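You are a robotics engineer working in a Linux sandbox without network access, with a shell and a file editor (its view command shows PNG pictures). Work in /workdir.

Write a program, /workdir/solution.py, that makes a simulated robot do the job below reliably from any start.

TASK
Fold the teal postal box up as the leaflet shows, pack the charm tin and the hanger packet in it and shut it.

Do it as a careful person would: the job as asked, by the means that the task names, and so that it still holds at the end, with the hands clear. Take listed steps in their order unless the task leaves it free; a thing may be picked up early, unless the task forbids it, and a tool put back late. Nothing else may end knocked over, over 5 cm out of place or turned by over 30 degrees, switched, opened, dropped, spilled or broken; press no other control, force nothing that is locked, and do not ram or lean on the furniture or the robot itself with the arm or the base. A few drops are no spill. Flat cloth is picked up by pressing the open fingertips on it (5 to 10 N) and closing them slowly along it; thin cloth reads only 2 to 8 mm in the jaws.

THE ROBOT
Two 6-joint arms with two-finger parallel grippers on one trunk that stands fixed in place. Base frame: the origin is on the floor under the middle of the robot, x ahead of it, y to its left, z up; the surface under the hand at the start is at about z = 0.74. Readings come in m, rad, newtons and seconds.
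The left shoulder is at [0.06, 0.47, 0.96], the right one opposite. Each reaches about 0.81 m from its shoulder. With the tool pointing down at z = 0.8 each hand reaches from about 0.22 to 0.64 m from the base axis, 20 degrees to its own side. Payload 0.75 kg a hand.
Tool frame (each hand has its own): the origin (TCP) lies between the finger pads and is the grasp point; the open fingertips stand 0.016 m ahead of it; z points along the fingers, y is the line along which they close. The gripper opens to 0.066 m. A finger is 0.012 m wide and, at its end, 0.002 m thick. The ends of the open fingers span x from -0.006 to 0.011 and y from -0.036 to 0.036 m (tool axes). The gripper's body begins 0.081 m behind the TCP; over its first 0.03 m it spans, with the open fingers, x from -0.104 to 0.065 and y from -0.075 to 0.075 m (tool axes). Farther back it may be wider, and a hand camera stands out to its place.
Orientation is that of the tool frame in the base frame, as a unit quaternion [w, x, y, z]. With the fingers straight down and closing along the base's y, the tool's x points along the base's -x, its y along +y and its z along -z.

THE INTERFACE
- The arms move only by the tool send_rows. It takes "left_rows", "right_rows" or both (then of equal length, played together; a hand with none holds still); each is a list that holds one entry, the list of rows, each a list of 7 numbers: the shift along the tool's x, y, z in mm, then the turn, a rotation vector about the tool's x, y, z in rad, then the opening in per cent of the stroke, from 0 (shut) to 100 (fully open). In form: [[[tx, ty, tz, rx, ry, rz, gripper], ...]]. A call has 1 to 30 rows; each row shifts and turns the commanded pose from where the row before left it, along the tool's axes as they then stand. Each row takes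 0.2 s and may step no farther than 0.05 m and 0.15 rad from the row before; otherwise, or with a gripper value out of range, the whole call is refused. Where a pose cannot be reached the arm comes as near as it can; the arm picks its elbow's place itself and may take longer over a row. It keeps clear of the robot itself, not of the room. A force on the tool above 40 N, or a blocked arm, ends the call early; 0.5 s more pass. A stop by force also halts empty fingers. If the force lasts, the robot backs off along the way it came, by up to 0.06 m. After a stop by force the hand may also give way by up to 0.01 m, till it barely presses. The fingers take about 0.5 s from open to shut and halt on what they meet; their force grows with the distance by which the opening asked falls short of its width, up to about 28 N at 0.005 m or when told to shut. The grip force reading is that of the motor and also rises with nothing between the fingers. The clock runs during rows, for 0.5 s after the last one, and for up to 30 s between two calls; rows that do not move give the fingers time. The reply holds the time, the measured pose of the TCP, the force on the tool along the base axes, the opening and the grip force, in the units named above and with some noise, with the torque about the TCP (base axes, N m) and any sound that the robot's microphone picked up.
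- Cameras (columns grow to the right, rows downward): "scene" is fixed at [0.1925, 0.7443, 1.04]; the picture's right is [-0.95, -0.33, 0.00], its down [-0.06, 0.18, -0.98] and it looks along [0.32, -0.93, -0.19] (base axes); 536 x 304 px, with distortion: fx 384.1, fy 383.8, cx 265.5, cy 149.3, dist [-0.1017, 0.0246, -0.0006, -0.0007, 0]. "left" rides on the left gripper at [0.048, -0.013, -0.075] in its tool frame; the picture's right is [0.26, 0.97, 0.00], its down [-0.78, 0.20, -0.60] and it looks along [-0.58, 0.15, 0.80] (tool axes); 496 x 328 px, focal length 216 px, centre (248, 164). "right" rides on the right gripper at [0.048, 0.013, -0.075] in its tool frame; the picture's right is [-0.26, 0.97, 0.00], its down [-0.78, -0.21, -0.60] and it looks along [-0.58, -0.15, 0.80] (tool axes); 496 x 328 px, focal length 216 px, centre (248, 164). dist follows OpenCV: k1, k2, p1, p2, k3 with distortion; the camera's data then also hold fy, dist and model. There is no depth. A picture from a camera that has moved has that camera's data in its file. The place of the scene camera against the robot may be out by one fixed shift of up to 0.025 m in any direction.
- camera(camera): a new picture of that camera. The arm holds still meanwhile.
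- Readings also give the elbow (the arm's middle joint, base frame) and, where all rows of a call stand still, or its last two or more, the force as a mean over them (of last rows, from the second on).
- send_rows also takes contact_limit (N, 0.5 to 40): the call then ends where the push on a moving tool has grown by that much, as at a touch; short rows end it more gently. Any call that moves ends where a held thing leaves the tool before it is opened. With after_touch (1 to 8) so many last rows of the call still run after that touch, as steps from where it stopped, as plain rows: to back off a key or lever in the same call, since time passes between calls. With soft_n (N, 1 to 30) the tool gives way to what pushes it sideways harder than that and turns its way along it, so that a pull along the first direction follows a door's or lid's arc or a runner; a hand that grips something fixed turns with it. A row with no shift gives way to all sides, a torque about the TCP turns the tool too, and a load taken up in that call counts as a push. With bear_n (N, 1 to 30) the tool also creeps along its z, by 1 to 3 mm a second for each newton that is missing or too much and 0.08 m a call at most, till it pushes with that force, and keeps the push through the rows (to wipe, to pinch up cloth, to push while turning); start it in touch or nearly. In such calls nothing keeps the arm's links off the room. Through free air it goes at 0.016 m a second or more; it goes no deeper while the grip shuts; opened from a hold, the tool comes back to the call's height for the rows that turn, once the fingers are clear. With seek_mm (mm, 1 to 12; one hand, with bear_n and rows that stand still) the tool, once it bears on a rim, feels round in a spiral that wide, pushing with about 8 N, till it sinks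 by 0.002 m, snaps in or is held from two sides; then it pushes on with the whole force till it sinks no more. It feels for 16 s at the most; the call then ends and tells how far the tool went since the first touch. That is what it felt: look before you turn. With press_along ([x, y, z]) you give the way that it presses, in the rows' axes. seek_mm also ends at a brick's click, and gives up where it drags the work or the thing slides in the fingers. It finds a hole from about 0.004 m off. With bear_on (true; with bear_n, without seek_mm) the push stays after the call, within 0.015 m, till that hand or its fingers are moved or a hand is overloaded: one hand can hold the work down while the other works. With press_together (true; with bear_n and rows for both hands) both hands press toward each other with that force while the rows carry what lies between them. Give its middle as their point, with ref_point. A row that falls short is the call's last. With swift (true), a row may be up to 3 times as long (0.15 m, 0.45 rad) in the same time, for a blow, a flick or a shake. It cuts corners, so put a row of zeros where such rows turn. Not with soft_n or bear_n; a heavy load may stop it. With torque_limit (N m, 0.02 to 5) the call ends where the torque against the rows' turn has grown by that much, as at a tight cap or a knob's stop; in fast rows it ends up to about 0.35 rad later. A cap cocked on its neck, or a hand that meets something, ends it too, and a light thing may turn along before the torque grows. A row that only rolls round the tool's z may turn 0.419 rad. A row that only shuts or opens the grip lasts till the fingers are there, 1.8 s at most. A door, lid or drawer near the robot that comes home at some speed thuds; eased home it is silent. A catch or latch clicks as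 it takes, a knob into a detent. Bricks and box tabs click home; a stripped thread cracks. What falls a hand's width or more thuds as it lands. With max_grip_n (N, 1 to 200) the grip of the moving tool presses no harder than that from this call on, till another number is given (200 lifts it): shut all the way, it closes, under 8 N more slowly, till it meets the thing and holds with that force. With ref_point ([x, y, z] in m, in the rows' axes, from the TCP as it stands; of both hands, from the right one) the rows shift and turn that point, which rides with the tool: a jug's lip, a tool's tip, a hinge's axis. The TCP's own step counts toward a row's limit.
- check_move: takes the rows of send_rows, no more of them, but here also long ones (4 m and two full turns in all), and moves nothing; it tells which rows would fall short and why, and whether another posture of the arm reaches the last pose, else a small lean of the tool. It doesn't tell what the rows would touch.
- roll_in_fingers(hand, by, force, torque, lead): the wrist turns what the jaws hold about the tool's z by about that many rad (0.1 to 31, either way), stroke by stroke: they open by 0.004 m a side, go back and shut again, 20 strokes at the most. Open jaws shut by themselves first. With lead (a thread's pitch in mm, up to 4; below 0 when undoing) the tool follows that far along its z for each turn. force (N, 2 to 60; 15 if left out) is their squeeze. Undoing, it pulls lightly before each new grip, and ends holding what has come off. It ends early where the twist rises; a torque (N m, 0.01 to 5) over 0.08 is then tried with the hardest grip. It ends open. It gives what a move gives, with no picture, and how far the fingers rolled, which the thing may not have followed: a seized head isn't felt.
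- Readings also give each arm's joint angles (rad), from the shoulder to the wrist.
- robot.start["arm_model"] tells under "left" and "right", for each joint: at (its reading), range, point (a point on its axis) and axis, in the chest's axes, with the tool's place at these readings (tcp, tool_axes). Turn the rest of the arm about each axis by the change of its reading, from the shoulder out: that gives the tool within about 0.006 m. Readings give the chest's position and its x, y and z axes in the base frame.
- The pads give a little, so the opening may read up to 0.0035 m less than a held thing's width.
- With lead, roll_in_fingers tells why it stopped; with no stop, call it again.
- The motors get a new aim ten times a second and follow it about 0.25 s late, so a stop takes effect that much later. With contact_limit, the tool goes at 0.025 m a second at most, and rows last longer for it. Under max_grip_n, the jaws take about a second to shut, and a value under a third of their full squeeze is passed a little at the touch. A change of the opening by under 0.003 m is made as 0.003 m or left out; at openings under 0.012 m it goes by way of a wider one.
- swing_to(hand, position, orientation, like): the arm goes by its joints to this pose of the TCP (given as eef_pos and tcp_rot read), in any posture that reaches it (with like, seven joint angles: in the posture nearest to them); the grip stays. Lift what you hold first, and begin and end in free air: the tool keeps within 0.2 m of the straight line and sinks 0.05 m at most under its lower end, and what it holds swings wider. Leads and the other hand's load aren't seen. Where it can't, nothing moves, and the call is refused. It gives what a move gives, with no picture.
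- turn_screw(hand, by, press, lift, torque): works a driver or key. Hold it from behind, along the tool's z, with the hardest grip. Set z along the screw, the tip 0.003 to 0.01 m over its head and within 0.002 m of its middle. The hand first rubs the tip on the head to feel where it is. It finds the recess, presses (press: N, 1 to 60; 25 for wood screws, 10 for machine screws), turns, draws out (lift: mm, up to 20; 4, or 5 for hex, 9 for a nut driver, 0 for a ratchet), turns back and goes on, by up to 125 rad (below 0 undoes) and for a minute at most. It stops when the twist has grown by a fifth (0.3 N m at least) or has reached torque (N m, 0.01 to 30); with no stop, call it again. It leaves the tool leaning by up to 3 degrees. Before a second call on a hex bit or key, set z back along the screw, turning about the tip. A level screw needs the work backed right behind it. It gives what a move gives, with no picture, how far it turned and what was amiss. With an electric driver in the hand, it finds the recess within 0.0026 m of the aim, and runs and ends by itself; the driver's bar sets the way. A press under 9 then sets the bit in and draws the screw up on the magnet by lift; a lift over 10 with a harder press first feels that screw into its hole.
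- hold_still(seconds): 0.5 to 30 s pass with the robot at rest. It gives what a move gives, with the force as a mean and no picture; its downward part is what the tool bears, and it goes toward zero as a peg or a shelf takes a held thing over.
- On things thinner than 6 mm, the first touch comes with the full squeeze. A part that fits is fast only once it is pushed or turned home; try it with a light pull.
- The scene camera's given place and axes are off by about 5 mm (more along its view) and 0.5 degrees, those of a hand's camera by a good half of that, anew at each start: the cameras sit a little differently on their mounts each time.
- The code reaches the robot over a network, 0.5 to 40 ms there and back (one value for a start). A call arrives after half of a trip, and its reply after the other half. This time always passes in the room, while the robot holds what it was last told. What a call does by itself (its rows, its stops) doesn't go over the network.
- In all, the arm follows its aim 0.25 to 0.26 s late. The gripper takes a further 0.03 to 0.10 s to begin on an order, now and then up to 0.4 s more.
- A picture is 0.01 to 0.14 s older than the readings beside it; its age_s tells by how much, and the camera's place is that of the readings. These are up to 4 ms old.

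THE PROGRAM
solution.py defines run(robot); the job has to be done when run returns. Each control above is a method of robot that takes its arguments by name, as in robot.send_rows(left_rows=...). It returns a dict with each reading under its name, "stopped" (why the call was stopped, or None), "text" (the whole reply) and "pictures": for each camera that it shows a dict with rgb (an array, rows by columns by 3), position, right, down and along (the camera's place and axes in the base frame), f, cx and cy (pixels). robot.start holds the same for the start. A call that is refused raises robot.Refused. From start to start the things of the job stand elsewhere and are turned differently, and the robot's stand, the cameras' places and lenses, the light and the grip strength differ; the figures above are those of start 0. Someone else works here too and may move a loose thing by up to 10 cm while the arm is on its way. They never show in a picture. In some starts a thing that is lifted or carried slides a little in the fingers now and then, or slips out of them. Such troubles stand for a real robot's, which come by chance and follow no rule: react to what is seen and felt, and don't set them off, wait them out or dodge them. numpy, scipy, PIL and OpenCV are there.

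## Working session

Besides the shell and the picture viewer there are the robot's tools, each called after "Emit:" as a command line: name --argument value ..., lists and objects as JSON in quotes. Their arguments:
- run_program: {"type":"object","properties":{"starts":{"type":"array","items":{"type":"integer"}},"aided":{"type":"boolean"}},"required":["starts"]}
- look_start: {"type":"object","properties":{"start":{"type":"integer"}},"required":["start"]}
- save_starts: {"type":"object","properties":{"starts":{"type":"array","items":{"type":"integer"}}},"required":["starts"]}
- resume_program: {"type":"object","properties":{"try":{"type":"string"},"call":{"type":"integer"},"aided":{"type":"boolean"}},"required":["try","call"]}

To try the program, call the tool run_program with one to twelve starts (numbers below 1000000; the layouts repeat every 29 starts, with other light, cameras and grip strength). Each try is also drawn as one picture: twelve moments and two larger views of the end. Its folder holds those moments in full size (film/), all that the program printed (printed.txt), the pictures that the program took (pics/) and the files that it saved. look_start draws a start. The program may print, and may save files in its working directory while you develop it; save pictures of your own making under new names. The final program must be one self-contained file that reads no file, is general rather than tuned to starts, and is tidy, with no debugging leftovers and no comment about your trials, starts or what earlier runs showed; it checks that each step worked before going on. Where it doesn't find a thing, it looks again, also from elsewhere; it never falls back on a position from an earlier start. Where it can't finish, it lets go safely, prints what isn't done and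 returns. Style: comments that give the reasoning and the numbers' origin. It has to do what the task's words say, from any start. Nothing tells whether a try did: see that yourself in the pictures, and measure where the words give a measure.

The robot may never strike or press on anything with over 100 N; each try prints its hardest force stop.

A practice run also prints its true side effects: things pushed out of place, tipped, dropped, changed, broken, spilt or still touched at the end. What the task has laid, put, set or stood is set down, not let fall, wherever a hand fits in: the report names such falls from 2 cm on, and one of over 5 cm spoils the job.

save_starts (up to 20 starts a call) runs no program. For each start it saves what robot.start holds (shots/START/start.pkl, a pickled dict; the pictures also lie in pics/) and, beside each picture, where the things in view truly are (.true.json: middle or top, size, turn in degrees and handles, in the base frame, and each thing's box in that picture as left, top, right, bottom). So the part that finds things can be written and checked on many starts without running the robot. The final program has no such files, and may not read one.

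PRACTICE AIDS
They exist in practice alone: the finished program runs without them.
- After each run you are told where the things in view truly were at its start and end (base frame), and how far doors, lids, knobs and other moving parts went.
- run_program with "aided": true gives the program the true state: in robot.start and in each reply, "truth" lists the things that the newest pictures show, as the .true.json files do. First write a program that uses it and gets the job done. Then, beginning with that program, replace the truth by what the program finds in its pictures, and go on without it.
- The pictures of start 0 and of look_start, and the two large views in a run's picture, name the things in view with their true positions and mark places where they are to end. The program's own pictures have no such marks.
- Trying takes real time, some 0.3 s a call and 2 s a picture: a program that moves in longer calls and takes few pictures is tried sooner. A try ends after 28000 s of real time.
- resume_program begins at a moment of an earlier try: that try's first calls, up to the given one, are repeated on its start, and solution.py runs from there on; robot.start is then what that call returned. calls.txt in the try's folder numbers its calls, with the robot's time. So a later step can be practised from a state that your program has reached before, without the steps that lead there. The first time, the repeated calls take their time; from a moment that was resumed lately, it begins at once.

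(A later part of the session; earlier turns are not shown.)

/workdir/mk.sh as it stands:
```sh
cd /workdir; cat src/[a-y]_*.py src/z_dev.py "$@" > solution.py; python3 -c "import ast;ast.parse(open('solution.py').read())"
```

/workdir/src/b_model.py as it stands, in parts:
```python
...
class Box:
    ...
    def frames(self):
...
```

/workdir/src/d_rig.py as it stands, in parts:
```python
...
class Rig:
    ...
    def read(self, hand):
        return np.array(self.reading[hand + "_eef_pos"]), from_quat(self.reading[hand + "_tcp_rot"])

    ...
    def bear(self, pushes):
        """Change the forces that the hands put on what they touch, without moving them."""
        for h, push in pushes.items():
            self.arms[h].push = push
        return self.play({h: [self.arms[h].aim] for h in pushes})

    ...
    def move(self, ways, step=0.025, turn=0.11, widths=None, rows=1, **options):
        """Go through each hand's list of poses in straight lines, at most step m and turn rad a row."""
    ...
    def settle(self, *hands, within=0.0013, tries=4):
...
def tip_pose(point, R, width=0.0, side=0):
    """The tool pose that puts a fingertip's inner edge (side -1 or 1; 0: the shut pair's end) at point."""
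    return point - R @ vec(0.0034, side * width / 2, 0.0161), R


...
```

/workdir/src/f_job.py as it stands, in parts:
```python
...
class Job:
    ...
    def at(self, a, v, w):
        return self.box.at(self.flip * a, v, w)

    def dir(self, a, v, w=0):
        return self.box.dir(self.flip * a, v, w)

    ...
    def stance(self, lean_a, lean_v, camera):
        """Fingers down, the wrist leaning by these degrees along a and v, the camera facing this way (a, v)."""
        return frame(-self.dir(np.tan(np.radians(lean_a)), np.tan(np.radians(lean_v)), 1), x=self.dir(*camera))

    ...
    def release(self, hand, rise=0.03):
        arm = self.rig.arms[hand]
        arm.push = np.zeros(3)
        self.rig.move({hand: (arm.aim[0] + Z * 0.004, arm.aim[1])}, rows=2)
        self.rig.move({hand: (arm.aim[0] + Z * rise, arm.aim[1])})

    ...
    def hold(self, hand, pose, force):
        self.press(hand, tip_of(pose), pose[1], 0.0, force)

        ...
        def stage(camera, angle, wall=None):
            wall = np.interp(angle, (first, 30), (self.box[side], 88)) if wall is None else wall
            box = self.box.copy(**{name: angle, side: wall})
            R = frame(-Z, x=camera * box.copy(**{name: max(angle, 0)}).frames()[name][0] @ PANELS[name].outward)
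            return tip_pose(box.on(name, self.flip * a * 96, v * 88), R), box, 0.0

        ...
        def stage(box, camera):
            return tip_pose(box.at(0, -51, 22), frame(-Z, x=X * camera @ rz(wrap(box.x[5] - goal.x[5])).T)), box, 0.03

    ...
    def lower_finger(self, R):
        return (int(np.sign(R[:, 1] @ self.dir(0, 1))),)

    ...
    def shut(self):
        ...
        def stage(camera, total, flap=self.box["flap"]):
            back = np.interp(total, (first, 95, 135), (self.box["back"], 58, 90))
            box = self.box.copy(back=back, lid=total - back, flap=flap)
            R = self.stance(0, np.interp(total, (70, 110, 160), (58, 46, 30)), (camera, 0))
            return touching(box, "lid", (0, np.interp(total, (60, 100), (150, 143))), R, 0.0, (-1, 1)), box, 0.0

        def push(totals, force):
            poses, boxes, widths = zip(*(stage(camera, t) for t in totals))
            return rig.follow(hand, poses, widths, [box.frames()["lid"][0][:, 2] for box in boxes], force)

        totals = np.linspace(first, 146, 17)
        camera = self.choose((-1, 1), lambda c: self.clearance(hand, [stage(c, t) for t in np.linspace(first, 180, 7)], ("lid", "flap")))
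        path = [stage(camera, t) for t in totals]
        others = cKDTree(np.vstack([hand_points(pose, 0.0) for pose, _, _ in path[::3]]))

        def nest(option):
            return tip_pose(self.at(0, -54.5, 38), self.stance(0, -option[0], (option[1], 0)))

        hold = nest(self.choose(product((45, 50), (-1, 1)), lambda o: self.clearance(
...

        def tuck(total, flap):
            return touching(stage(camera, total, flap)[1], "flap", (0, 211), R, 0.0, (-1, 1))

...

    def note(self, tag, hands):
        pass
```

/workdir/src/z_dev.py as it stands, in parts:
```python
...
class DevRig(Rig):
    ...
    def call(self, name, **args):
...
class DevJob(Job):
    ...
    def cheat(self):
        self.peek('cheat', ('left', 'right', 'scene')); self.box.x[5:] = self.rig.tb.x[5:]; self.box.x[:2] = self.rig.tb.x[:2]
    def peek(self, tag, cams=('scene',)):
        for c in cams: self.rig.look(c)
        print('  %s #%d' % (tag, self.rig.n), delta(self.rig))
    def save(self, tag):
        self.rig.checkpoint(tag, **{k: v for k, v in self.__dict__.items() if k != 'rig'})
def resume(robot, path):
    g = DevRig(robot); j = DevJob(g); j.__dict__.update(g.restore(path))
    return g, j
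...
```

Emit:
resume_program --try "058_start10" --call 658 --aided true

```text
start 10: the program ran to its end; ended at 944 s after 70 calls; force stops 0; side effects: none; picture: runs/059_start10/film.png
truly, at the start (base frame, m): teal postal box middle [0.332, -0.012, 0.741], turned -106.0 degrees; charm tin middle [0.35, 0.272, 0.748], turned -37.0 degrees; teal postal box inside top [0.333, -0.012, 0.743], turned -106.0 degrees; hanger packet middle [0.331, -0.245, 0.748], turned -1.0 degrees; teal postal box left side middle [0.358, 0.081, 0.741], turned to 0.0 degrees (shut 90.0, open 0.0); teal postal box left front ear middle [0.285, 0.101, 0.741], turned to -0.0 degrees (shut 90.0, open 0.0); teal postal box right back ear middle [0.376, -0.124, 0.741], turned to 0.0 degrees (shut 90.0, open 0.0); teal postal box left back ear middle [0.428, 0.061, 0.741], turned to 0.0 degrees (shut 90.0, open 0.0); teal postal box right lid wing middle [0.448, -0.133, 0.741], turned to 0.0 degrees (shut 90.0, open 0.0); teal postal box front wall middle [0.261, 0.008, 0.741], turned to -0.0 degrees (shut 90.0, open 0.0); teal postal box right side middle [0.306, -0.104, 0.741], turned to 0.0 degrees (shut 90.0, open 0.0); teal postal box wall top middle [0.239, 0.014, 0.741], turned to -0.0 degrees (shut 90.0, open 0.0); teal postal box inner wall middle [0.217, 0.02, 0.741], turned to 0.0 degrees (shut 90.0, open 0.0); teal postal box back wall middle [0.403, -0.032, 0.741], turned to -0.0 degrees (shut 90.0, open 0.0); teal postal box lid middle [0.469, -0.05, 0.741], turned to -0.0 degrees (shut 90.0, open 0.0); teal postal box left lid wing middle [0.494, 0.032, 0.741], turned to 0.0 degrees (shut 90.0, open 0.0)
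truly, at the end (base frame, m): teal postal box middle [0.39, 0.138, 0.742], turned 180.0 degrees; charm tin middle [0.35, 0.272, 0.748], turned -37.0 degrees; teal postal box inside top [0.39, 0.136, 0.743], turned 180.0 degrees; hanger packet middle [0.331, -0.245, 0.748], turned -1.0 degrees; teal postal box lid flap middle [0.39, 0.082, 0.875], turned to 66.2 degrees (shut 90.0, open 0.0); teal postal box wall top middle [0.39, 0.189, 0.78], turned to 95.1 degrees (shut 90.0, open 0.0); teal postal box inner wall middle [0.39, 0.185, 0.761], turned to 83.8 degrees (shut 90.0, open 0.0); teal postal box lid middle [0.39, 0.064, 0.821], turned to 42.7 degrees (shut 90.0, open 0.0); teal postal box front wall middle [0.39, 0.192, 0.761], turned to 89.3 degrees (shut 90.0, open 0.0); teal postal box left side middle [0.467, 0.138, 0.761], turned to 90.3 degrees (shut 90.0, open 0.0); teal postal box right side middle [0.314, 0.138, 0.761], turned to 91.9 degrees (shut 90.0, open 0.0); teal postal box right lid wing middle [0.318, 0.078, 0.822], turned to 89.5 degrees (shut 90.0, open 0.0); teal postal box back wall middle [0.39, 0.072, 0.757], turned to 51.8 degrees (shut 90.0, open 0.0); teal postal box right back ear middle [0.336, 0.088, 0.76], turned to 90.0 degrees (shut 90.0, open 0.0); box leaflet middle [0.678, -0.029, 0.873], turned -94.0 degrees
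truly, parts that move: teal postal box left side turns from 90 (shut) to 0 (open) degrees: 0 at the start, 0 to 90.3 on the way, 90.3 at the end; teal postal box left front ear turns from 90 (shut) to 0 (open) degrees: -0 at the start, -0 to 89.6 on the way, 89.6 at the end; teal postal box right back ear turns from 90 (shut) to 0 (open) degrees: 0 at the start, 0 to 90.1 on the way, 90 at the end; teal postal box left back ear turns from 90 (shut) to 0 (open) degrees: 0 at the start, 0 to 90.1 on the way, 88.4 at the end; teal postal box right lid wing turns from 90 (shut) to 0 (open) degrees: 0 at the start, 0 to 89.7 on the way, 89.5 at the end; teal postal box front wall turns from 90 (shut) to 0 (open) degrees: -0 at the start, -0 to 90.7 on the way, 89.3 at the end; teal postal box right side turns from 90 (shut) to 0 (open) degrees: 0 at the start, 0 to 91.9 on the way, 91.9 at the end; teal postal box wall top turns from 90 (shut) to 0 (open) degrees: -0 at the start, -0 to 95.2 on the way, 95.1 at the end
  cheat #661 
  chose -1 0.026
  chose (45, -1) 0.011
nest   #669 F [  1.4 -54.3  38.6] e[1.4 0.2 3.6] F[  2   7 -24] L [ -2.1 208.4  47.2] e[-2.1 -0.9  0.1] F[ 1  0 -1] (0.392 0.073 -180) 
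     k0 #672 e[-1.2  2.4  1.3] push[-0.  1.  1.] back=24 
     k3 #676 e[-2.4  0.4 -2.1] push[-0.  0.  0.] back=36 lid=28 
     k6 #680 e[-0.8 -0.6 -1.6] push[-0.  1.  0.] back=49 lid=35 
     k9 #684 e[-3.2  1.3  0.5] push[-0.  2. -0.] front=91 back=68 
     k12 #688 e[-1.4 -0.1 -0.8] push[-0.  1. -1.] back=85 bearR=89 
     k15 #692 e[ 0.5 -1.6 -1.1] push[-0.  1. -1.] back=91 lid=52 bearL=90 
half   #694 F [  1.4 -53.7  38.3] e[1.4 0.8 3.3] F[  1   6 -23] L [ 0.7 15.1 67.8] e[ 0.6  1.5 -1.6] F[ 0 -2 -2] lid=59 
over   #698 F [  0.3 -50.4  95. ] e[ 0.3 -0.1  0.3] F[0 0 0] L [-0.7 13.2 68.4] e[-0.7 -0.4 -1. ] F[-1  0 -1] (0.391 0.075 -180) front=89 
CHECKPOINT over call 698
tuck   #700 F [ -0.9 -40.9  80.3] e[-0.9 -0.2 -0.1] F[ 1  5 -3] L [-3.7 10.6 68. ] e[-3.7 -3.  -1.3] F[-1 -1 -1] (0.389 0.077 -180) lid=61 flap=81 
tuck   #702 F [  1.8 -34.3  78.5] e[1.7 0.3 2.1] F[ 0  8 -3] L [-3.7 10.2 67.8] e[-3.7 -3.3 -1.5] F[-2 -2 -2] (0.389 0.074 180) back=87 lid=67 flap=92 
tuck   #704 F [  2.5 -37.3  66.7] e[2.5 2.7 4.6] F[ 0  7 -3] L [-3.4  8.2 60.7] e[-3.4 -1.4 -2.1] F[ 0 -4 -4] back=84 lid=77 flap=83 
tuck   #706 F [  4.9 -38.   64.3] e[ 4.9  5.4 20.4] F[ 10  21 -27] L [-1.2  7.8 59.7] e[-1.2  1.6  5.2] F[  7 -17 -16] (0.391 0.074 180) top=95 
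off    #708 F [  1.3 -65.2  65.2] e[ 1.3 -0.6  0.1] F[-1  0  0] L [ 0.1  4.  60.2] e[ 0.1 -1.5  9. ] F[  5 -10 -17] (0.393 0.076 180) back=87 lid=75 flap=87 
     k0 #712 e[ 0.2  3.6 11. ] push[ -0.   2. -18.] back=90 lid=72 flap=90 
down   #716 F [  0.9 -65.6  65.7] e[ 0.9 -1.1  0.6] F[ 1  2 -2] L [ 0.3  1.4 60.6] e[ 0.3 -3.2 14.2] F[  7 -13 -32] 
CHECKPOINT down call 716
fwd    #718 L [ 0.4  0.8 60.8] e[ 0.4 -3.8 14.4] F[  6 -14 -28] 
  free #724 (0.390 0.138 180) inner=84 back=55 lid=44 flap=66 bearL=88 
  later #728 back=52 lid=43
```

```bash
cd /workdir
python3 - <<'E'
p='/workdir/src/f_job.py';s=open(p).read()
a=s.index("        def tuck(total, flap):");b=s.index("    def note(self, tag, hands):")
new='''        def horn(v, w, lean):
            R = self.stance(0, -lean, (np.sign(hold[1][:, 0] @ self.dir(1, 0)), 0))
            return tip_pose(self.at(0, v, w), R, 0.03, *self.lower_finger(R))

        def together(pose, total, force):
            lid, box, _ = stage(camera, total)
            rig.arms[holder].push = self.dir(0, 1) * force
            rig.arms[hand].push = box.frames()["lid"][0][:, 2] * 3 - self.dir(0, 1) * force / 2
            rig.move({holder: pose, hand: lid}, 0.003)
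            self.note("tuck", [holder, hand])

        rig.bear({holder: np.zeros(3)})
        rig.move({holder: [(hold[0] - R[:, 2] * 0.015, R), horn(-64, 62, 28)]}, 0.008, widths={holder: 0.03})
        rig.settle(holder, tries=2)
        self.note("over")
        self.save('over')
        together(horn(-52, 54, 27), 145, 1)
        together(horn(-39, 46, 26), 145, 4)
        together(horn(-39, 28, 36), 156, 4)
        push(np.linspace(158, 166, 3), 5)
        self.note("in", [holder, hand])
        rig.arms[holder].push = np.zeros(3)
        rig.arms[hand].push = -Z * 7 - self.dir(0, 1) * 2
        p, R = rig.arms[holder].aim
        rig.move({holder: (p - R[:, 2] * 0.035, R), hand: stage(camera, 171)[0]}, 0.005)
        self.note("off", [holder, hand])
        push(np.linspace(172, 184, 4), 7)
        self.note("down")

'''
s=s[:a]+new+s[b:]
s=s.replace("np.interp(total, (60, 100), (150, 143))","150").replace("totals = np.linspace(first, 146, 17)","totals = np.linspace(first, 145, 17)")
open(p,'w').write(s)
E
cat > tmp/e.py <<'E'
def run(robot):
    g,j=resume(robot,'058_start10/ck_back.pkl')
    j.cheat()
    j.shut();j.save('down')
    h=j.lid_hand
    g.bear({h:-Z*15+j.dir(0,-1)*4});j.note('fwd',[h])
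    g.call('hold_still',seconds=3)
    j.release(h,0.08);j.peek('free',('left','right','scene'))
    g.call('hold_still',seconds=20);j.peek('later',('left','right','scene'))
E
sh mk.sh tmp/cal.py tmp/e.py
```

```text
(no output)
```

Emit:
resume_program --try "058_start10" --call 658 --aided true

```text
start 10: the program ran to its end; ended at 943 s after 72 calls; force stops 0; side effects: none; picture: runs/060_start10/film.png
truly, at the start (base frame, m): teal postal box middle [0.332, -0.012, 0.741], turned -106.0 degrees; charm tin middle [0.35, 0.272, 0.748], turned -37.0 degrees; teal postal box inside top [0.333, -0.012, 0.743], turned -106.0 degrees; hanger packet middle [0.331, -0.245, 0.748], turned -1.0 degrees; teal postal box left side middle [0.358, 0.081, 0.741], turned to 0.0 degrees (shut 90.0, open 0.0); teal postal box left front ear middle [0.285, 0.101, 0.741], turned to -0.0 degrees (shut 90.0, open 0.0); teal postal box right back ear middle [0.376, -0.124, 0.741], turned to 0.0 degrees (shut 90.0, open 0.0); teal postal box left back ear middle [0.428, 0.061, 0.741], turned to 0.0 degrees (shut 90.0, open 0.0); teal postal box right lid wing middle [0.448, -0.133, 0.741], turned to 0.0 degrees (shut 90.0, open 0.0); teal postal box front wall middle [0.261, 0.008, 0.741], turned to -0.0 degrees (shut 90.0, open 0.0); teal postal box right side middle [0.306, -0.104, 0.741], turned to 0.0 degrees (shut 90.0, open 0.0); teal postal box wall top middle [0.239, 0.014, 0.741], turned to -0.0 degrees (shut 90.0, open 0.0); teal postal box inner wall middle [0.217, 0.02, 0.741], turned to 0.0 degrees (shut 90.0, open 0.0); teal postal box back wall middle [0.403, -0.032, 0.741], turned to -0.0 degrees (shut 90.0, open 0.0); teal postal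 box lid middle [0.469, -0.05, 0.741], turned to -0.0 degrees (shut 90.0, open 0.0); teal postal box left lid wing middle [0.494, 0.032, 0.741], turned to 0.0 degrees (shut 90.0, open 0.0)
truly, at the end (base frame, m): charm tin middle [0.35, 0.272, 0.748], turned -37.0 degrees; teal postal box inside top [0.386, 0.079, 0.743], turned -179.0 degrees; hanger packet middle [0.331, -0.245, 0.748], turned -1.0 degrees; teal postal box wall top middle [0.386, 0.131, 0.781], turned to 81.3 degrees (shut 90.0, open 0.0); teal postal box front wall middle [0.386, 0.135, 0.761], turned to 89.3 degrees (shut 90.0, open 0.0); teal postal box inner wall middle [0.386, 0.128, 0.762], turned to 97.5 degrees (shut 90.0, open 0.0); teal postal box lid flap middle [0.386, 0.123, 0.759], turned to 82.6 degrees (shut 90.0, open 0.0); teal postal box lid middle [0.386, 0.073, 0.777], turned to 96.8 degrees (shut 90.0, open 0.0); teal postal box left side middle [0.463, 0.081, 0.761], turned to 90.3 degrees (shut 90.0, open 0.0); teal postal box right side middle [0.311, 0.08, 0.761], turned to 91.9 degrees (shut 90.0, open 0.0); teal postal box back wall middle [0.387, 0.025, 0.761], turned to 87.1 degrees (shut 90.0, open 0.0); box leaflet middle [0.678, -0.029, 0.873], turned -94.0 degrees
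truly, parts that move: teal postal box left side turns from 90 (shut) to 0 (open) degrees: 0 at the start, 0 to 90.3 on the way, 90.3 at the end; teal postal box left front ear turns from 90 (shut) to 0 (open) degrees: -0 at the start, -0 to 89.5 on the way, 89.5 at the end; teal postal box right back ear turns from 90 (shut) to 0 (open) degrees: 0 at the start, 0 to 90.1 on the way, 89.4 at the end; teal postal box left back ear turns from 90 (shut) to 0 (open) degrees: 0 at the start, 0 to 90.1 on the way, 89.3 at the end; teal postal box right lid wing turns from 90 (shut) to 0 (open) degrees: 0 at the start, 0 to 89.7 on the way, 89.4 at the end; teal postal box front wall turns from 90 (shut) to 0 (open) degrees: -0 at the start, -0 to 90.7 on the way, 89.3 at the end; teal postal box right side turns from 90 (shut) to 0 (open) degrees: 0 at the start, 0 to 91.9 on the way, 91.9 at the end; teal postal box wall top turns from 90 (shut) to 0 (open) degrees: -0 at the start, -0 to 81.3 on the way, 81.3 at the end
  cheat #661 
  chose -1 0.026
  chose (45, -1) 0.012
nest   #669 F [  1.6 -54.6  38.5] e[ 1.6 -0.1  3.5] F[  2   7 -24] L [ -2.2 208.3  47.3] e[-2.2 -0.9  0.2] F[ 1  0 -1] (0.392 0.073 -180) 
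     k0 #672 e[-1.4  2.3  1.6] push[-0.  1.  1.] back=24 
     k3 #676 e[-2.3  0.8 -1.9] push[-0.  1.  0.] back=36 lid=27 
     k6 #680 e[-1.5 -0.6 -2.9] push[-0.  1.  0.] front=91 back=49 lid=34 
     k9 #684 e[-1.7  0.3 -0.5] push[-0.  1. -0.] back=66 lid=36 
     k12 #688 e[-2.4  1.5 -0. ] push[-0.  2. -1.] back=85 bearR=89 
     k15 #692 e[-0.3 -0.8 -1. ] push[-0.  1. -1.] back=91 lid=52 bearL=90 
half   #694 F [  1.6 -53.6  38.4] e[1.6 0.9 3.4] F[  1   6 -23] L [ 0.1  9.1 73.5] e[ 0.1  0.7 -0.6] F[ 0 -2 -2] lid=58 
over   #698 F [  0.7 -77.5  55.3] e[ 0.7 -0.3  0.4] F[0 0 0] L [ 0.3  8.4 73.7] e[ 0.2  0.1 -0.3] F[ 0  0 -1] front=89 
CHECKPOINT over call 698
tuck   #700 F [ -0.5 -66.4  48. ] e[-0.5 -1.1  0.8] F[ 2  4 -4] L [-1.5  6.8 74.1] e[-1.6 -1.5 -0. ] F[ 0 -1 -2] (0.391 0.075 -180) flap=73 
tuck   #702 F [  0.  -53.   40.1] e[ 0.  -0.6  0.7] F[ 1  6 -2] L [-0.6  6.1 75. ] e[-0.7 -2.3  1. ] F[-2  0 -1] (0.391 0.077 180) lid=56 flap=107 
tuck   #704 F [  0.2 -48.5  22. ] e[0.2 2.6 2.8] F[ 1  4 -3] L [-0.8  0.6 66.5] e[-0.8 -2.3  1.5] F[-1 -1 -2] lid=66 flap=112 
     k0 #706 e[-1.   1.9  2.1] push[-0.  2. -5.] flap=110 
in     #709 F [ -0.5 -50.1  18.8] e[-0.5  1.  -0.4] F[-1  2  2] L [-1.  -0.9 56.4] e[-1.1 -0.4  0.3] F[ 1 -2 -6] back=89 lid=78 flap=113 
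off    #711 F [  0.4 -71.7  47.2] e[ 0.4  0.1 -0.3] F[-1 -1  1] L [-5.7 -2.8 44.6] e[-5.7 -1.2 -7. ] F[-2  3 -1] (0.387 0.081 -179) back=87 lid=93 flap=86 
     k0 #713 e[-6.   0.6 -7.9] push[-0.  1. -7.] lid=95 flap=85 
     k3 #717 e[-3.7  3.1  1.9] push[ 0. -0. -0.] 
down   #718 F [ -0.1 -72.1  47.4] e[-0.1 -0.4 -0.1] F[0 0 0] L [-3.6 -5.9 41.1] e[-3.6 -3.1  1.9] F[ 1  0 -1] 
CHECKPOINT down call 718
fwd    #720 L [-3.1 -7.2 39.8] e[-3.1 -4.4  0.5] F[ -2   2 -12] back=88 lid=96 
  free #726 flap=83 
  later #730
```

```bash
cd /workdir
for r in 021 031 033 034 035 039; do echo "== $r"; sed -n '/^def run(robot)/,$p' runs/${r}_start10/solution.py; done; cat runs/038_start10/printed.txt | cut -c1-170; cat tmp/top.py
```

```text
== 021
def run(robot):
    g,j=resume(robot,'008_start10/ck_cal.pkl')
    j.box=j.b;j.orient(np.pi)
    goal=Box(0.385,0.04,np.pi)
    for k in range(4):
        p,s=j.plan_slide(goal);print(p,len(s),s[-1])
        j.slide(goal)
        d=goal.x-j.box.x
        if np.linalg.norm(d[:2])<0.012 and abs((d[5]+np.pi)%(2*np.pi)-np.pi)<0.06: break
    j.save('slid')
== 031
def run(robot):
    g,j=resume(robot,'026_start10/ck_x.pkl')
    fold_side(j,'R',j.front_hand,165)
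    j.save('s1')
== 033
def run(robot):
    g,j=resume(robot,'031_start10/ck_s1.pkl')
    j.bring(0.345,0)
    j.fold_side(j.far,'right',158);j.cheat()
    j.save('sides')
    for end in ('fear','bear'):
        j.fold_ear(end,j.far,150);j.cheat()
    j.bring(0.41,0)
    j.save('far')
    for end in ('fear','bear'):
        j.fold_ear(end,j.near,150);j.cheat()
    j.save('ears')
== 034
def run(robot):
    g,j=resume(robot,'033_start10/ck_sides.pkl')
    j.bring(0.375,0)
    for end in ('fear','bear'):
        for tag in (j.far,j.near):
            j.fold_ear(end,tag);j.cheat()
    j.save('ears')
== 035
def run(robot):
    g,j=resume(robot,'033_start10/ck_sides.pkl')
    j.bring(0.382,0)
    for end in ('fear','bear'):
        for tag in (j.far,j.near):
            j.fold_ear(end,tag);j.cheat()
            assert abs(j.box[end+tag]-90)<15
    j.save('ears')
    j.raise_front();j.cheat();j.save('front')
== 039
def run(robot):
    g,j=resume(robot,'038_start10/ck_r.pkl')
    h=j.front_hand
    g.arms[h].push=Z*0
    p=j.straddle(180)[0];p=(p[0]+Z*0.006,p[1])
    g.move({h:p},widths={h:0.0},rows=5);j.note('shut %.1f'%(g.width(h)*1e3),[h]);g.look('scene')
    j.save('shut')
    for f in (8,16,24,32):
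        g.bear({h:-Z*f});j.note('down%d %.1f'%(f,g.width(h)*1e3),[h])
    for n in (15,8,4):
        g.grip(h,0.0,max_grip_n=n);j.note('grip%d %.1f'%(n,g.width(h)*1e3),[h])
    g.bear({h:-Z*0})
    g.grip(h,0.03);j.note('open',[h])
r12 40/40#432 F [  0.7 -94.9  66. ] e[0.7 5.6 5.4] F[ 0  1 -3] front=70 
r40 40/39#435 F [  0.8 -59.4  56.8] e[ 0.9 -3.6 -3.9] F[-1  2  2] front=91 top=25 inner=9 fearR=92 fearL=92 
r60 40/39#438 F [  1.2 -49.6  47.7] e[ 1.4 -4.9 -3.5] F[ 0  4 -1] top=52 inner=11 fearR=96 fearL=96 
r80 40/40#441 F [  2.9 -43.9  41.4] e[ 2.9 -3.1 -2.2] F[-2  0  0] top=74 
r100 37/37#445 F [  0.3 -40.7  31.4] e[ 0.5 -1.5 -4.1] F[-2 -2 -3] (0.366 -0.002 179) top=99 inner=14 fearR=90 sideL=90 fearL=90 
r115 34/34#448 F [  0.5 -39.   27.7] e[ 0.6  0.2 -2.2] F[-2 -3 -3] inner=24 
r130 30/30#451 F [  0.2 -40.1  23. ] e[ 0.3  0.7 -0.7] F[-1 -2 -4] (0.366 0.000 179) inner=34 
  #453 ['stopped in row 2 (left hand): the held thing left the tool; the commanded pose is now the measured one']
CHECKPOINT r call 453
shut   #455 F [ -0.2 -48.5  18.5] e[-0.3  2.2  5.5] F[ 2  2 -7] (0.367 -0.002 180) top=71 inner=109 lid=12 
0.0084
open   #457 F [ -0.1 -49.4  18.7] e[-0.2  1.3  5.7] F[ 3  3 -8] (0.367 0.003 180) front=86 inner=81 
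  cheat #463 (0.369 0.119 179) front=59 top=59 inner=61 lid=14 fearL=88 tilt22
CHECKPOINT rolled call 463
import sys,pickle; sys.path.insert(0,'/workdir')
from solution import *
cell=0.0035
xs=np.arange(0.9,0.05,-cell);ys=np.arange(0.55,-0.55,-cell)
gy,gx=np.meshgrid(ys,xs)
P=np.stack([gx,gy,np.full_like(gx,TABLE)],-1)
tiles=[]
for s in map(int,sys.argv[1:]):
    st=pickle.load(open(f'/workdir/shots/{s}/start.pkl','rb'))
    E=Eyes();im=np.zeros(gx.shape+(3,),'u1')
    for cam in ('left','right','scene'):
        v=View(cam,st['pictures'][cam],st);E.mask(v)
        xy=v.project(P).astype('f4');ok=(sample(v.free,xy)>0.99)&((P-v.t)@v.R[:,2]>0.02)
        w=cv2.remap(v.rgb[...,::-1].copy(),xy[...,0],xy[...,1],cv2.INTER_LINEAR)
        ok&=(w.sum(-1)>170)|(im.sum(-1)==0)
        im[ok]=w[ok]
    px=lambda x,y:(int((0.55-y)/cell),int((0.9-x)/cell))
    for x in (0.2,0.4,0.6,0.8): cv2.line(im,px(x,.55),px(x,-.55),(255,255,0),1)
    for y in (-0.4,-0.2,0,0.2,0.4): cv2.line(im,px(.9,y),px(.05,y),(255,255,0),1)
    cv2.putText(im,str(s),(2,18),0,0.7,(0,0,255),2);tiles.append(cv2.copyMakeBorder(im,1,1,1,1,0))
while len(tiles)%4: tiles.append(tiles[0]*0)
cv2.imwrite('/workdir/tmp/m.png',np.vstack([np.hstack(tiles[i:i+4]) for i in range(0,len(tiles),4)]))
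```

```bash
cd /workdir; python3 - <<'E'
import cv2,numpy as np
ims=[cv2.resize(cv2.imread(f'shots/{s}/pics/000_left.png'),(330,218),interpolation=cv2.INTER_AREA) for s in range(29)]+[np.zeros((218,330,3),'u1')]
for s,i in enumerate(ims): cv2.putText(i,str(s),(3,16),0,0.6,(0,0,255),2)
cv2.imwrite('tmp/m.png',np.vstack([np.hstack(ims[k:k+5]) for k in range(0,30,5)]))
E
```

```text
(no output)
```

View /workdir/tmp/m.png

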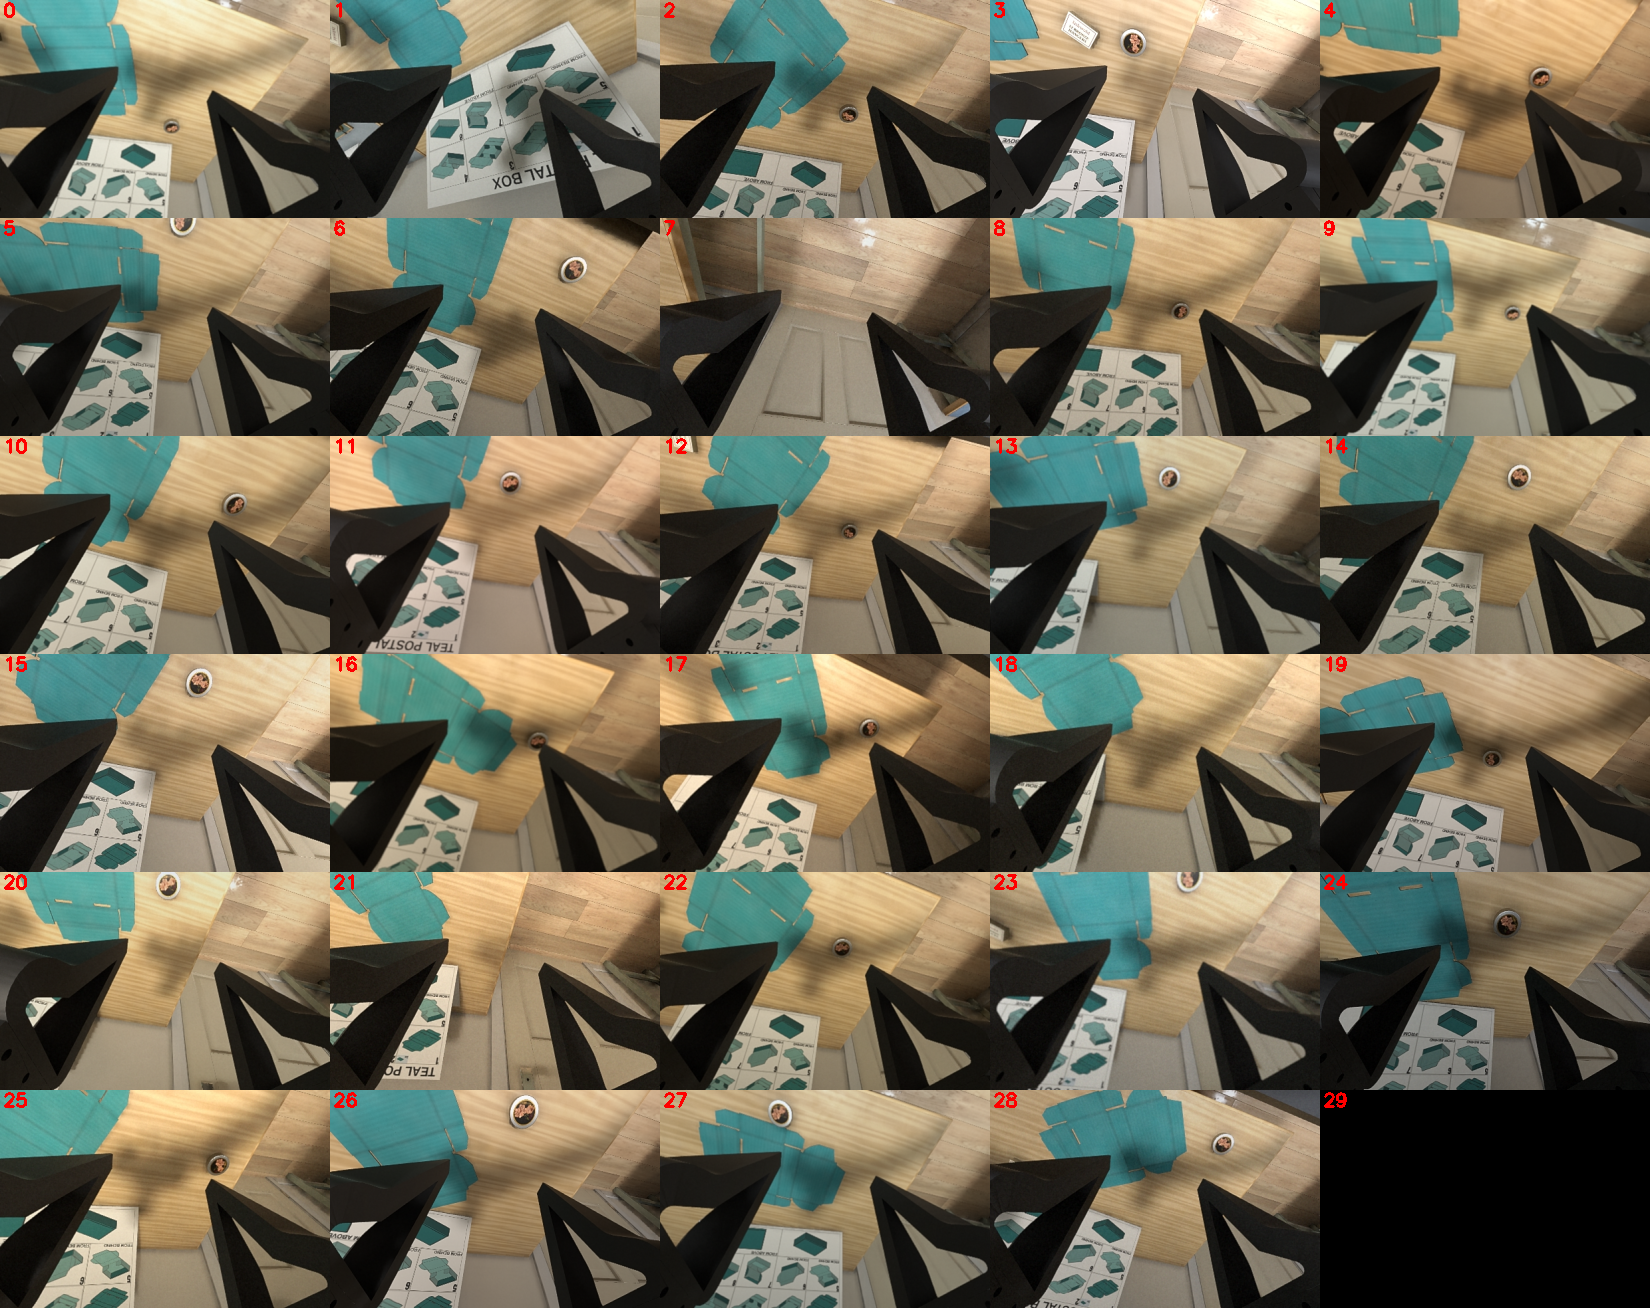

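```bash
cd /workdir; python3 - <<'E'
import pickle,numpy as np,json,glob
np.set_printoptions(precision=2,suppress=True,linewidth=200)
for s in range(29):
    st=pickle.load(open(f'shots/{s}/start.pkl','rb'))
    T={}
    for f in glob.glob(f'shots/{s}/pics/*.true.json'):
        d=json.load(open(f))
        for t in (d if isinstance(d,list) else d.get('things',d)): T[t['name']]=t
    g=lambda n:(np.array(T[n]['centre'][:2]) if n in T else None)
    print(s,np.array(st['left_eef_pos']),np.array(st['right_eef_pos']),'tin',g('charm tin'),'pk',g('hanger packet'),'leaf',g('box leaflet'),T.get('box leaflet',{}).get('size'),T.get('box leaflet',{}).get('yaw'),[n for n in T if 'postal' not in n and n not in('charm tin','hanger packet','box leaflet')], T['charm tin']['size'] if s<2 else '')
E
```

```text
0 [0.33 0.13 1.  ] [ 0.33 -0.13  1.05] tin [0.57 0.22] pk [ 0.42 -0.23] leaf None None None [] [0.05, 0.05, 0.017]
1 [0.34 0.33 1.05] [ 0.29 -0.02  1.07] tin [0.25 0.35] pk [ 0.44 -0.03] leaf [0.5  0.39] [0.42, 0.193, 0.265] -50.0 [] [0.05, 0.05, 0.017]
2 [0.34 0.1  0.98] [ 0.27 -0.1   1.06] tin [0.49 0.21] pk [ 0.53 -0.32] leaf None None None [] 
3 [0.43 0.29 0.98] [ 0.34 -0.09  0.99] tin [0.46 0.27] pk [0.46 0.17] leaf None None None [] 
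4 [0.34 0.07 0.99] [ 0.38 -0.32  1.07] tin [0.38 0.22] pk [ 0.5  -0.31] leaf None None None [] 
5 [0.33 0.12 1.02] [ 0.39 -0.13  0.97] tin [0.27 0.16] pk [ 0.33 -0.22] leaf None None None [] 
6 [0.32 0.14 0.99] [ 0.32 -0.14  1.06] tin [0.27 0.28] pk [ 0.33 -0.23] leaf None None None [] 
7 [0.32 0.72 0.98] [ 0.42 -0.21  0.99] tin [0.55 0.27] pk [ 0.38 -0.24] leaf [ 0.73 -0.1 ] [0.42, 0.193, 0.265] -85.0 ['glass cabochon'] 
8 [0.34 0.09 1.02] [ 0.31 -0.16  1.05] tin [0.47 0.2 ] pk [ 0.34 -0.32] leaf None None None [] 
9 [0.27 0.1  1.07] [ 0.33 -0.14  1.  ] tin [0.44 0.25] pk [ 0.53 -0.22] leaf None None None [] 
10 [0.33 0.11 1.  ] [ 0.37 -0.18  1.01] tin [0.35 0.27] pk [ 0.33 -0.24] leaf None None None [] 
11 [0.35 0.05 1.03] [ 0.35 -0.32  1.01] tin [0.39 0.1 ] pk [ 0.35 -0.28] leaf None None None [] 
12 [0.28 0.05 1.07] [ 0.3  -0.18  1.07] tin [0.44 0.16] pk [ 0.28 -0.24] leaf None None None [] 
13 [0.34 0.1  1.05] [ 0.3  -0.18  1.07] tin [0.35 0.17] pk [ 0.32 -0.22] leaf None None None [] 
14 [0.35 0.02 1.01] [ 0.32 -0.35  1.07] tin [0.34 0.1 ] pk [ 0.32 -0.31] leaf None None None [] 
15 [0.35 0.02 1.  ] [ 0.41 -0.38  1.03] tin [0.33 0.08] pk [ 0.48 -0.36] leaf None None None [] 
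16 [0.33 0.12 1.  ] [ 0.35 -0.23  1.06] tin [0.42 0.24] pk [ 0.36 -0.37] leaf None None None [] 
17 [0.32 0.14 1.03] [ 0.28 -0.07  1.02] tin [0.36 0.28] pk [ 0.55 -0.26] leaf None None None [] 
18 [0.41 0.27 0.97] [ 0.34 -0.09  1.  ] tin [0.3 0.3] pk [ 0.32 -0.13] leaf None None None [] 
19 [0.33 0.13 1.  ] [ 0.38 -0.17  0.99] tin [0.46 0.18] pk [ 0.29 -0.12] leaf None None None [] 
20 [0.32 0.31 1.02] [ 0.35 -0.06  0.98] tin [0.3 0.3] pk [ 0.38 -0.13] leaf None None None [] 
21 [0.4  0.41 1.05] [ 0.29 -0.02  1.06] tin [0.29 0.4 ] pk [ 0.39 -0.08] leaf None None None [] 
22 [0.34 0.08 1.02] [ 0.42 -0.25  0.98] tin [0.42 0.16] pk [ 0.43 -0.28] leaf None None None [] 
23 [0.34 0.09 1.02] [ 0.31 -0.17  1.07] tin [0.28 0.14] pk [ 0.51 -0.28] leaf None None None [] 
24 [ 0.29 -0.01  0.94] [ 0.4  -0.31  1.  ] tin [0.32 0.05] pk [ 0.49 -0.3 ] leaf None None None [] 
25 [0.39 0.14 0.97] [ 0.36 -0.21  1.01] tin [0.47 0.3 ] pk [ 0.41 -0.28] leaf None None None [] 
26 [0.35 0.05 0.96] [ 0.38 -0.35  0.98] tin [0.32 0.12] pk [ 0.3  -0.34] leaf None None None [] 
27 [0.34 0.1  1.03] [ 0.4  -0.32  1.02] tin [0.34 0.  ] pk [ 0.53 -0.32] leaf None None None ['glass cabochon', 'inked core'] 
28 [0.28 0.07 1.04] [ 0.42 -0.24  0.98] tin [0.28 0.23] pk [ 0.51 -0.28] leaf None None None [] 
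```

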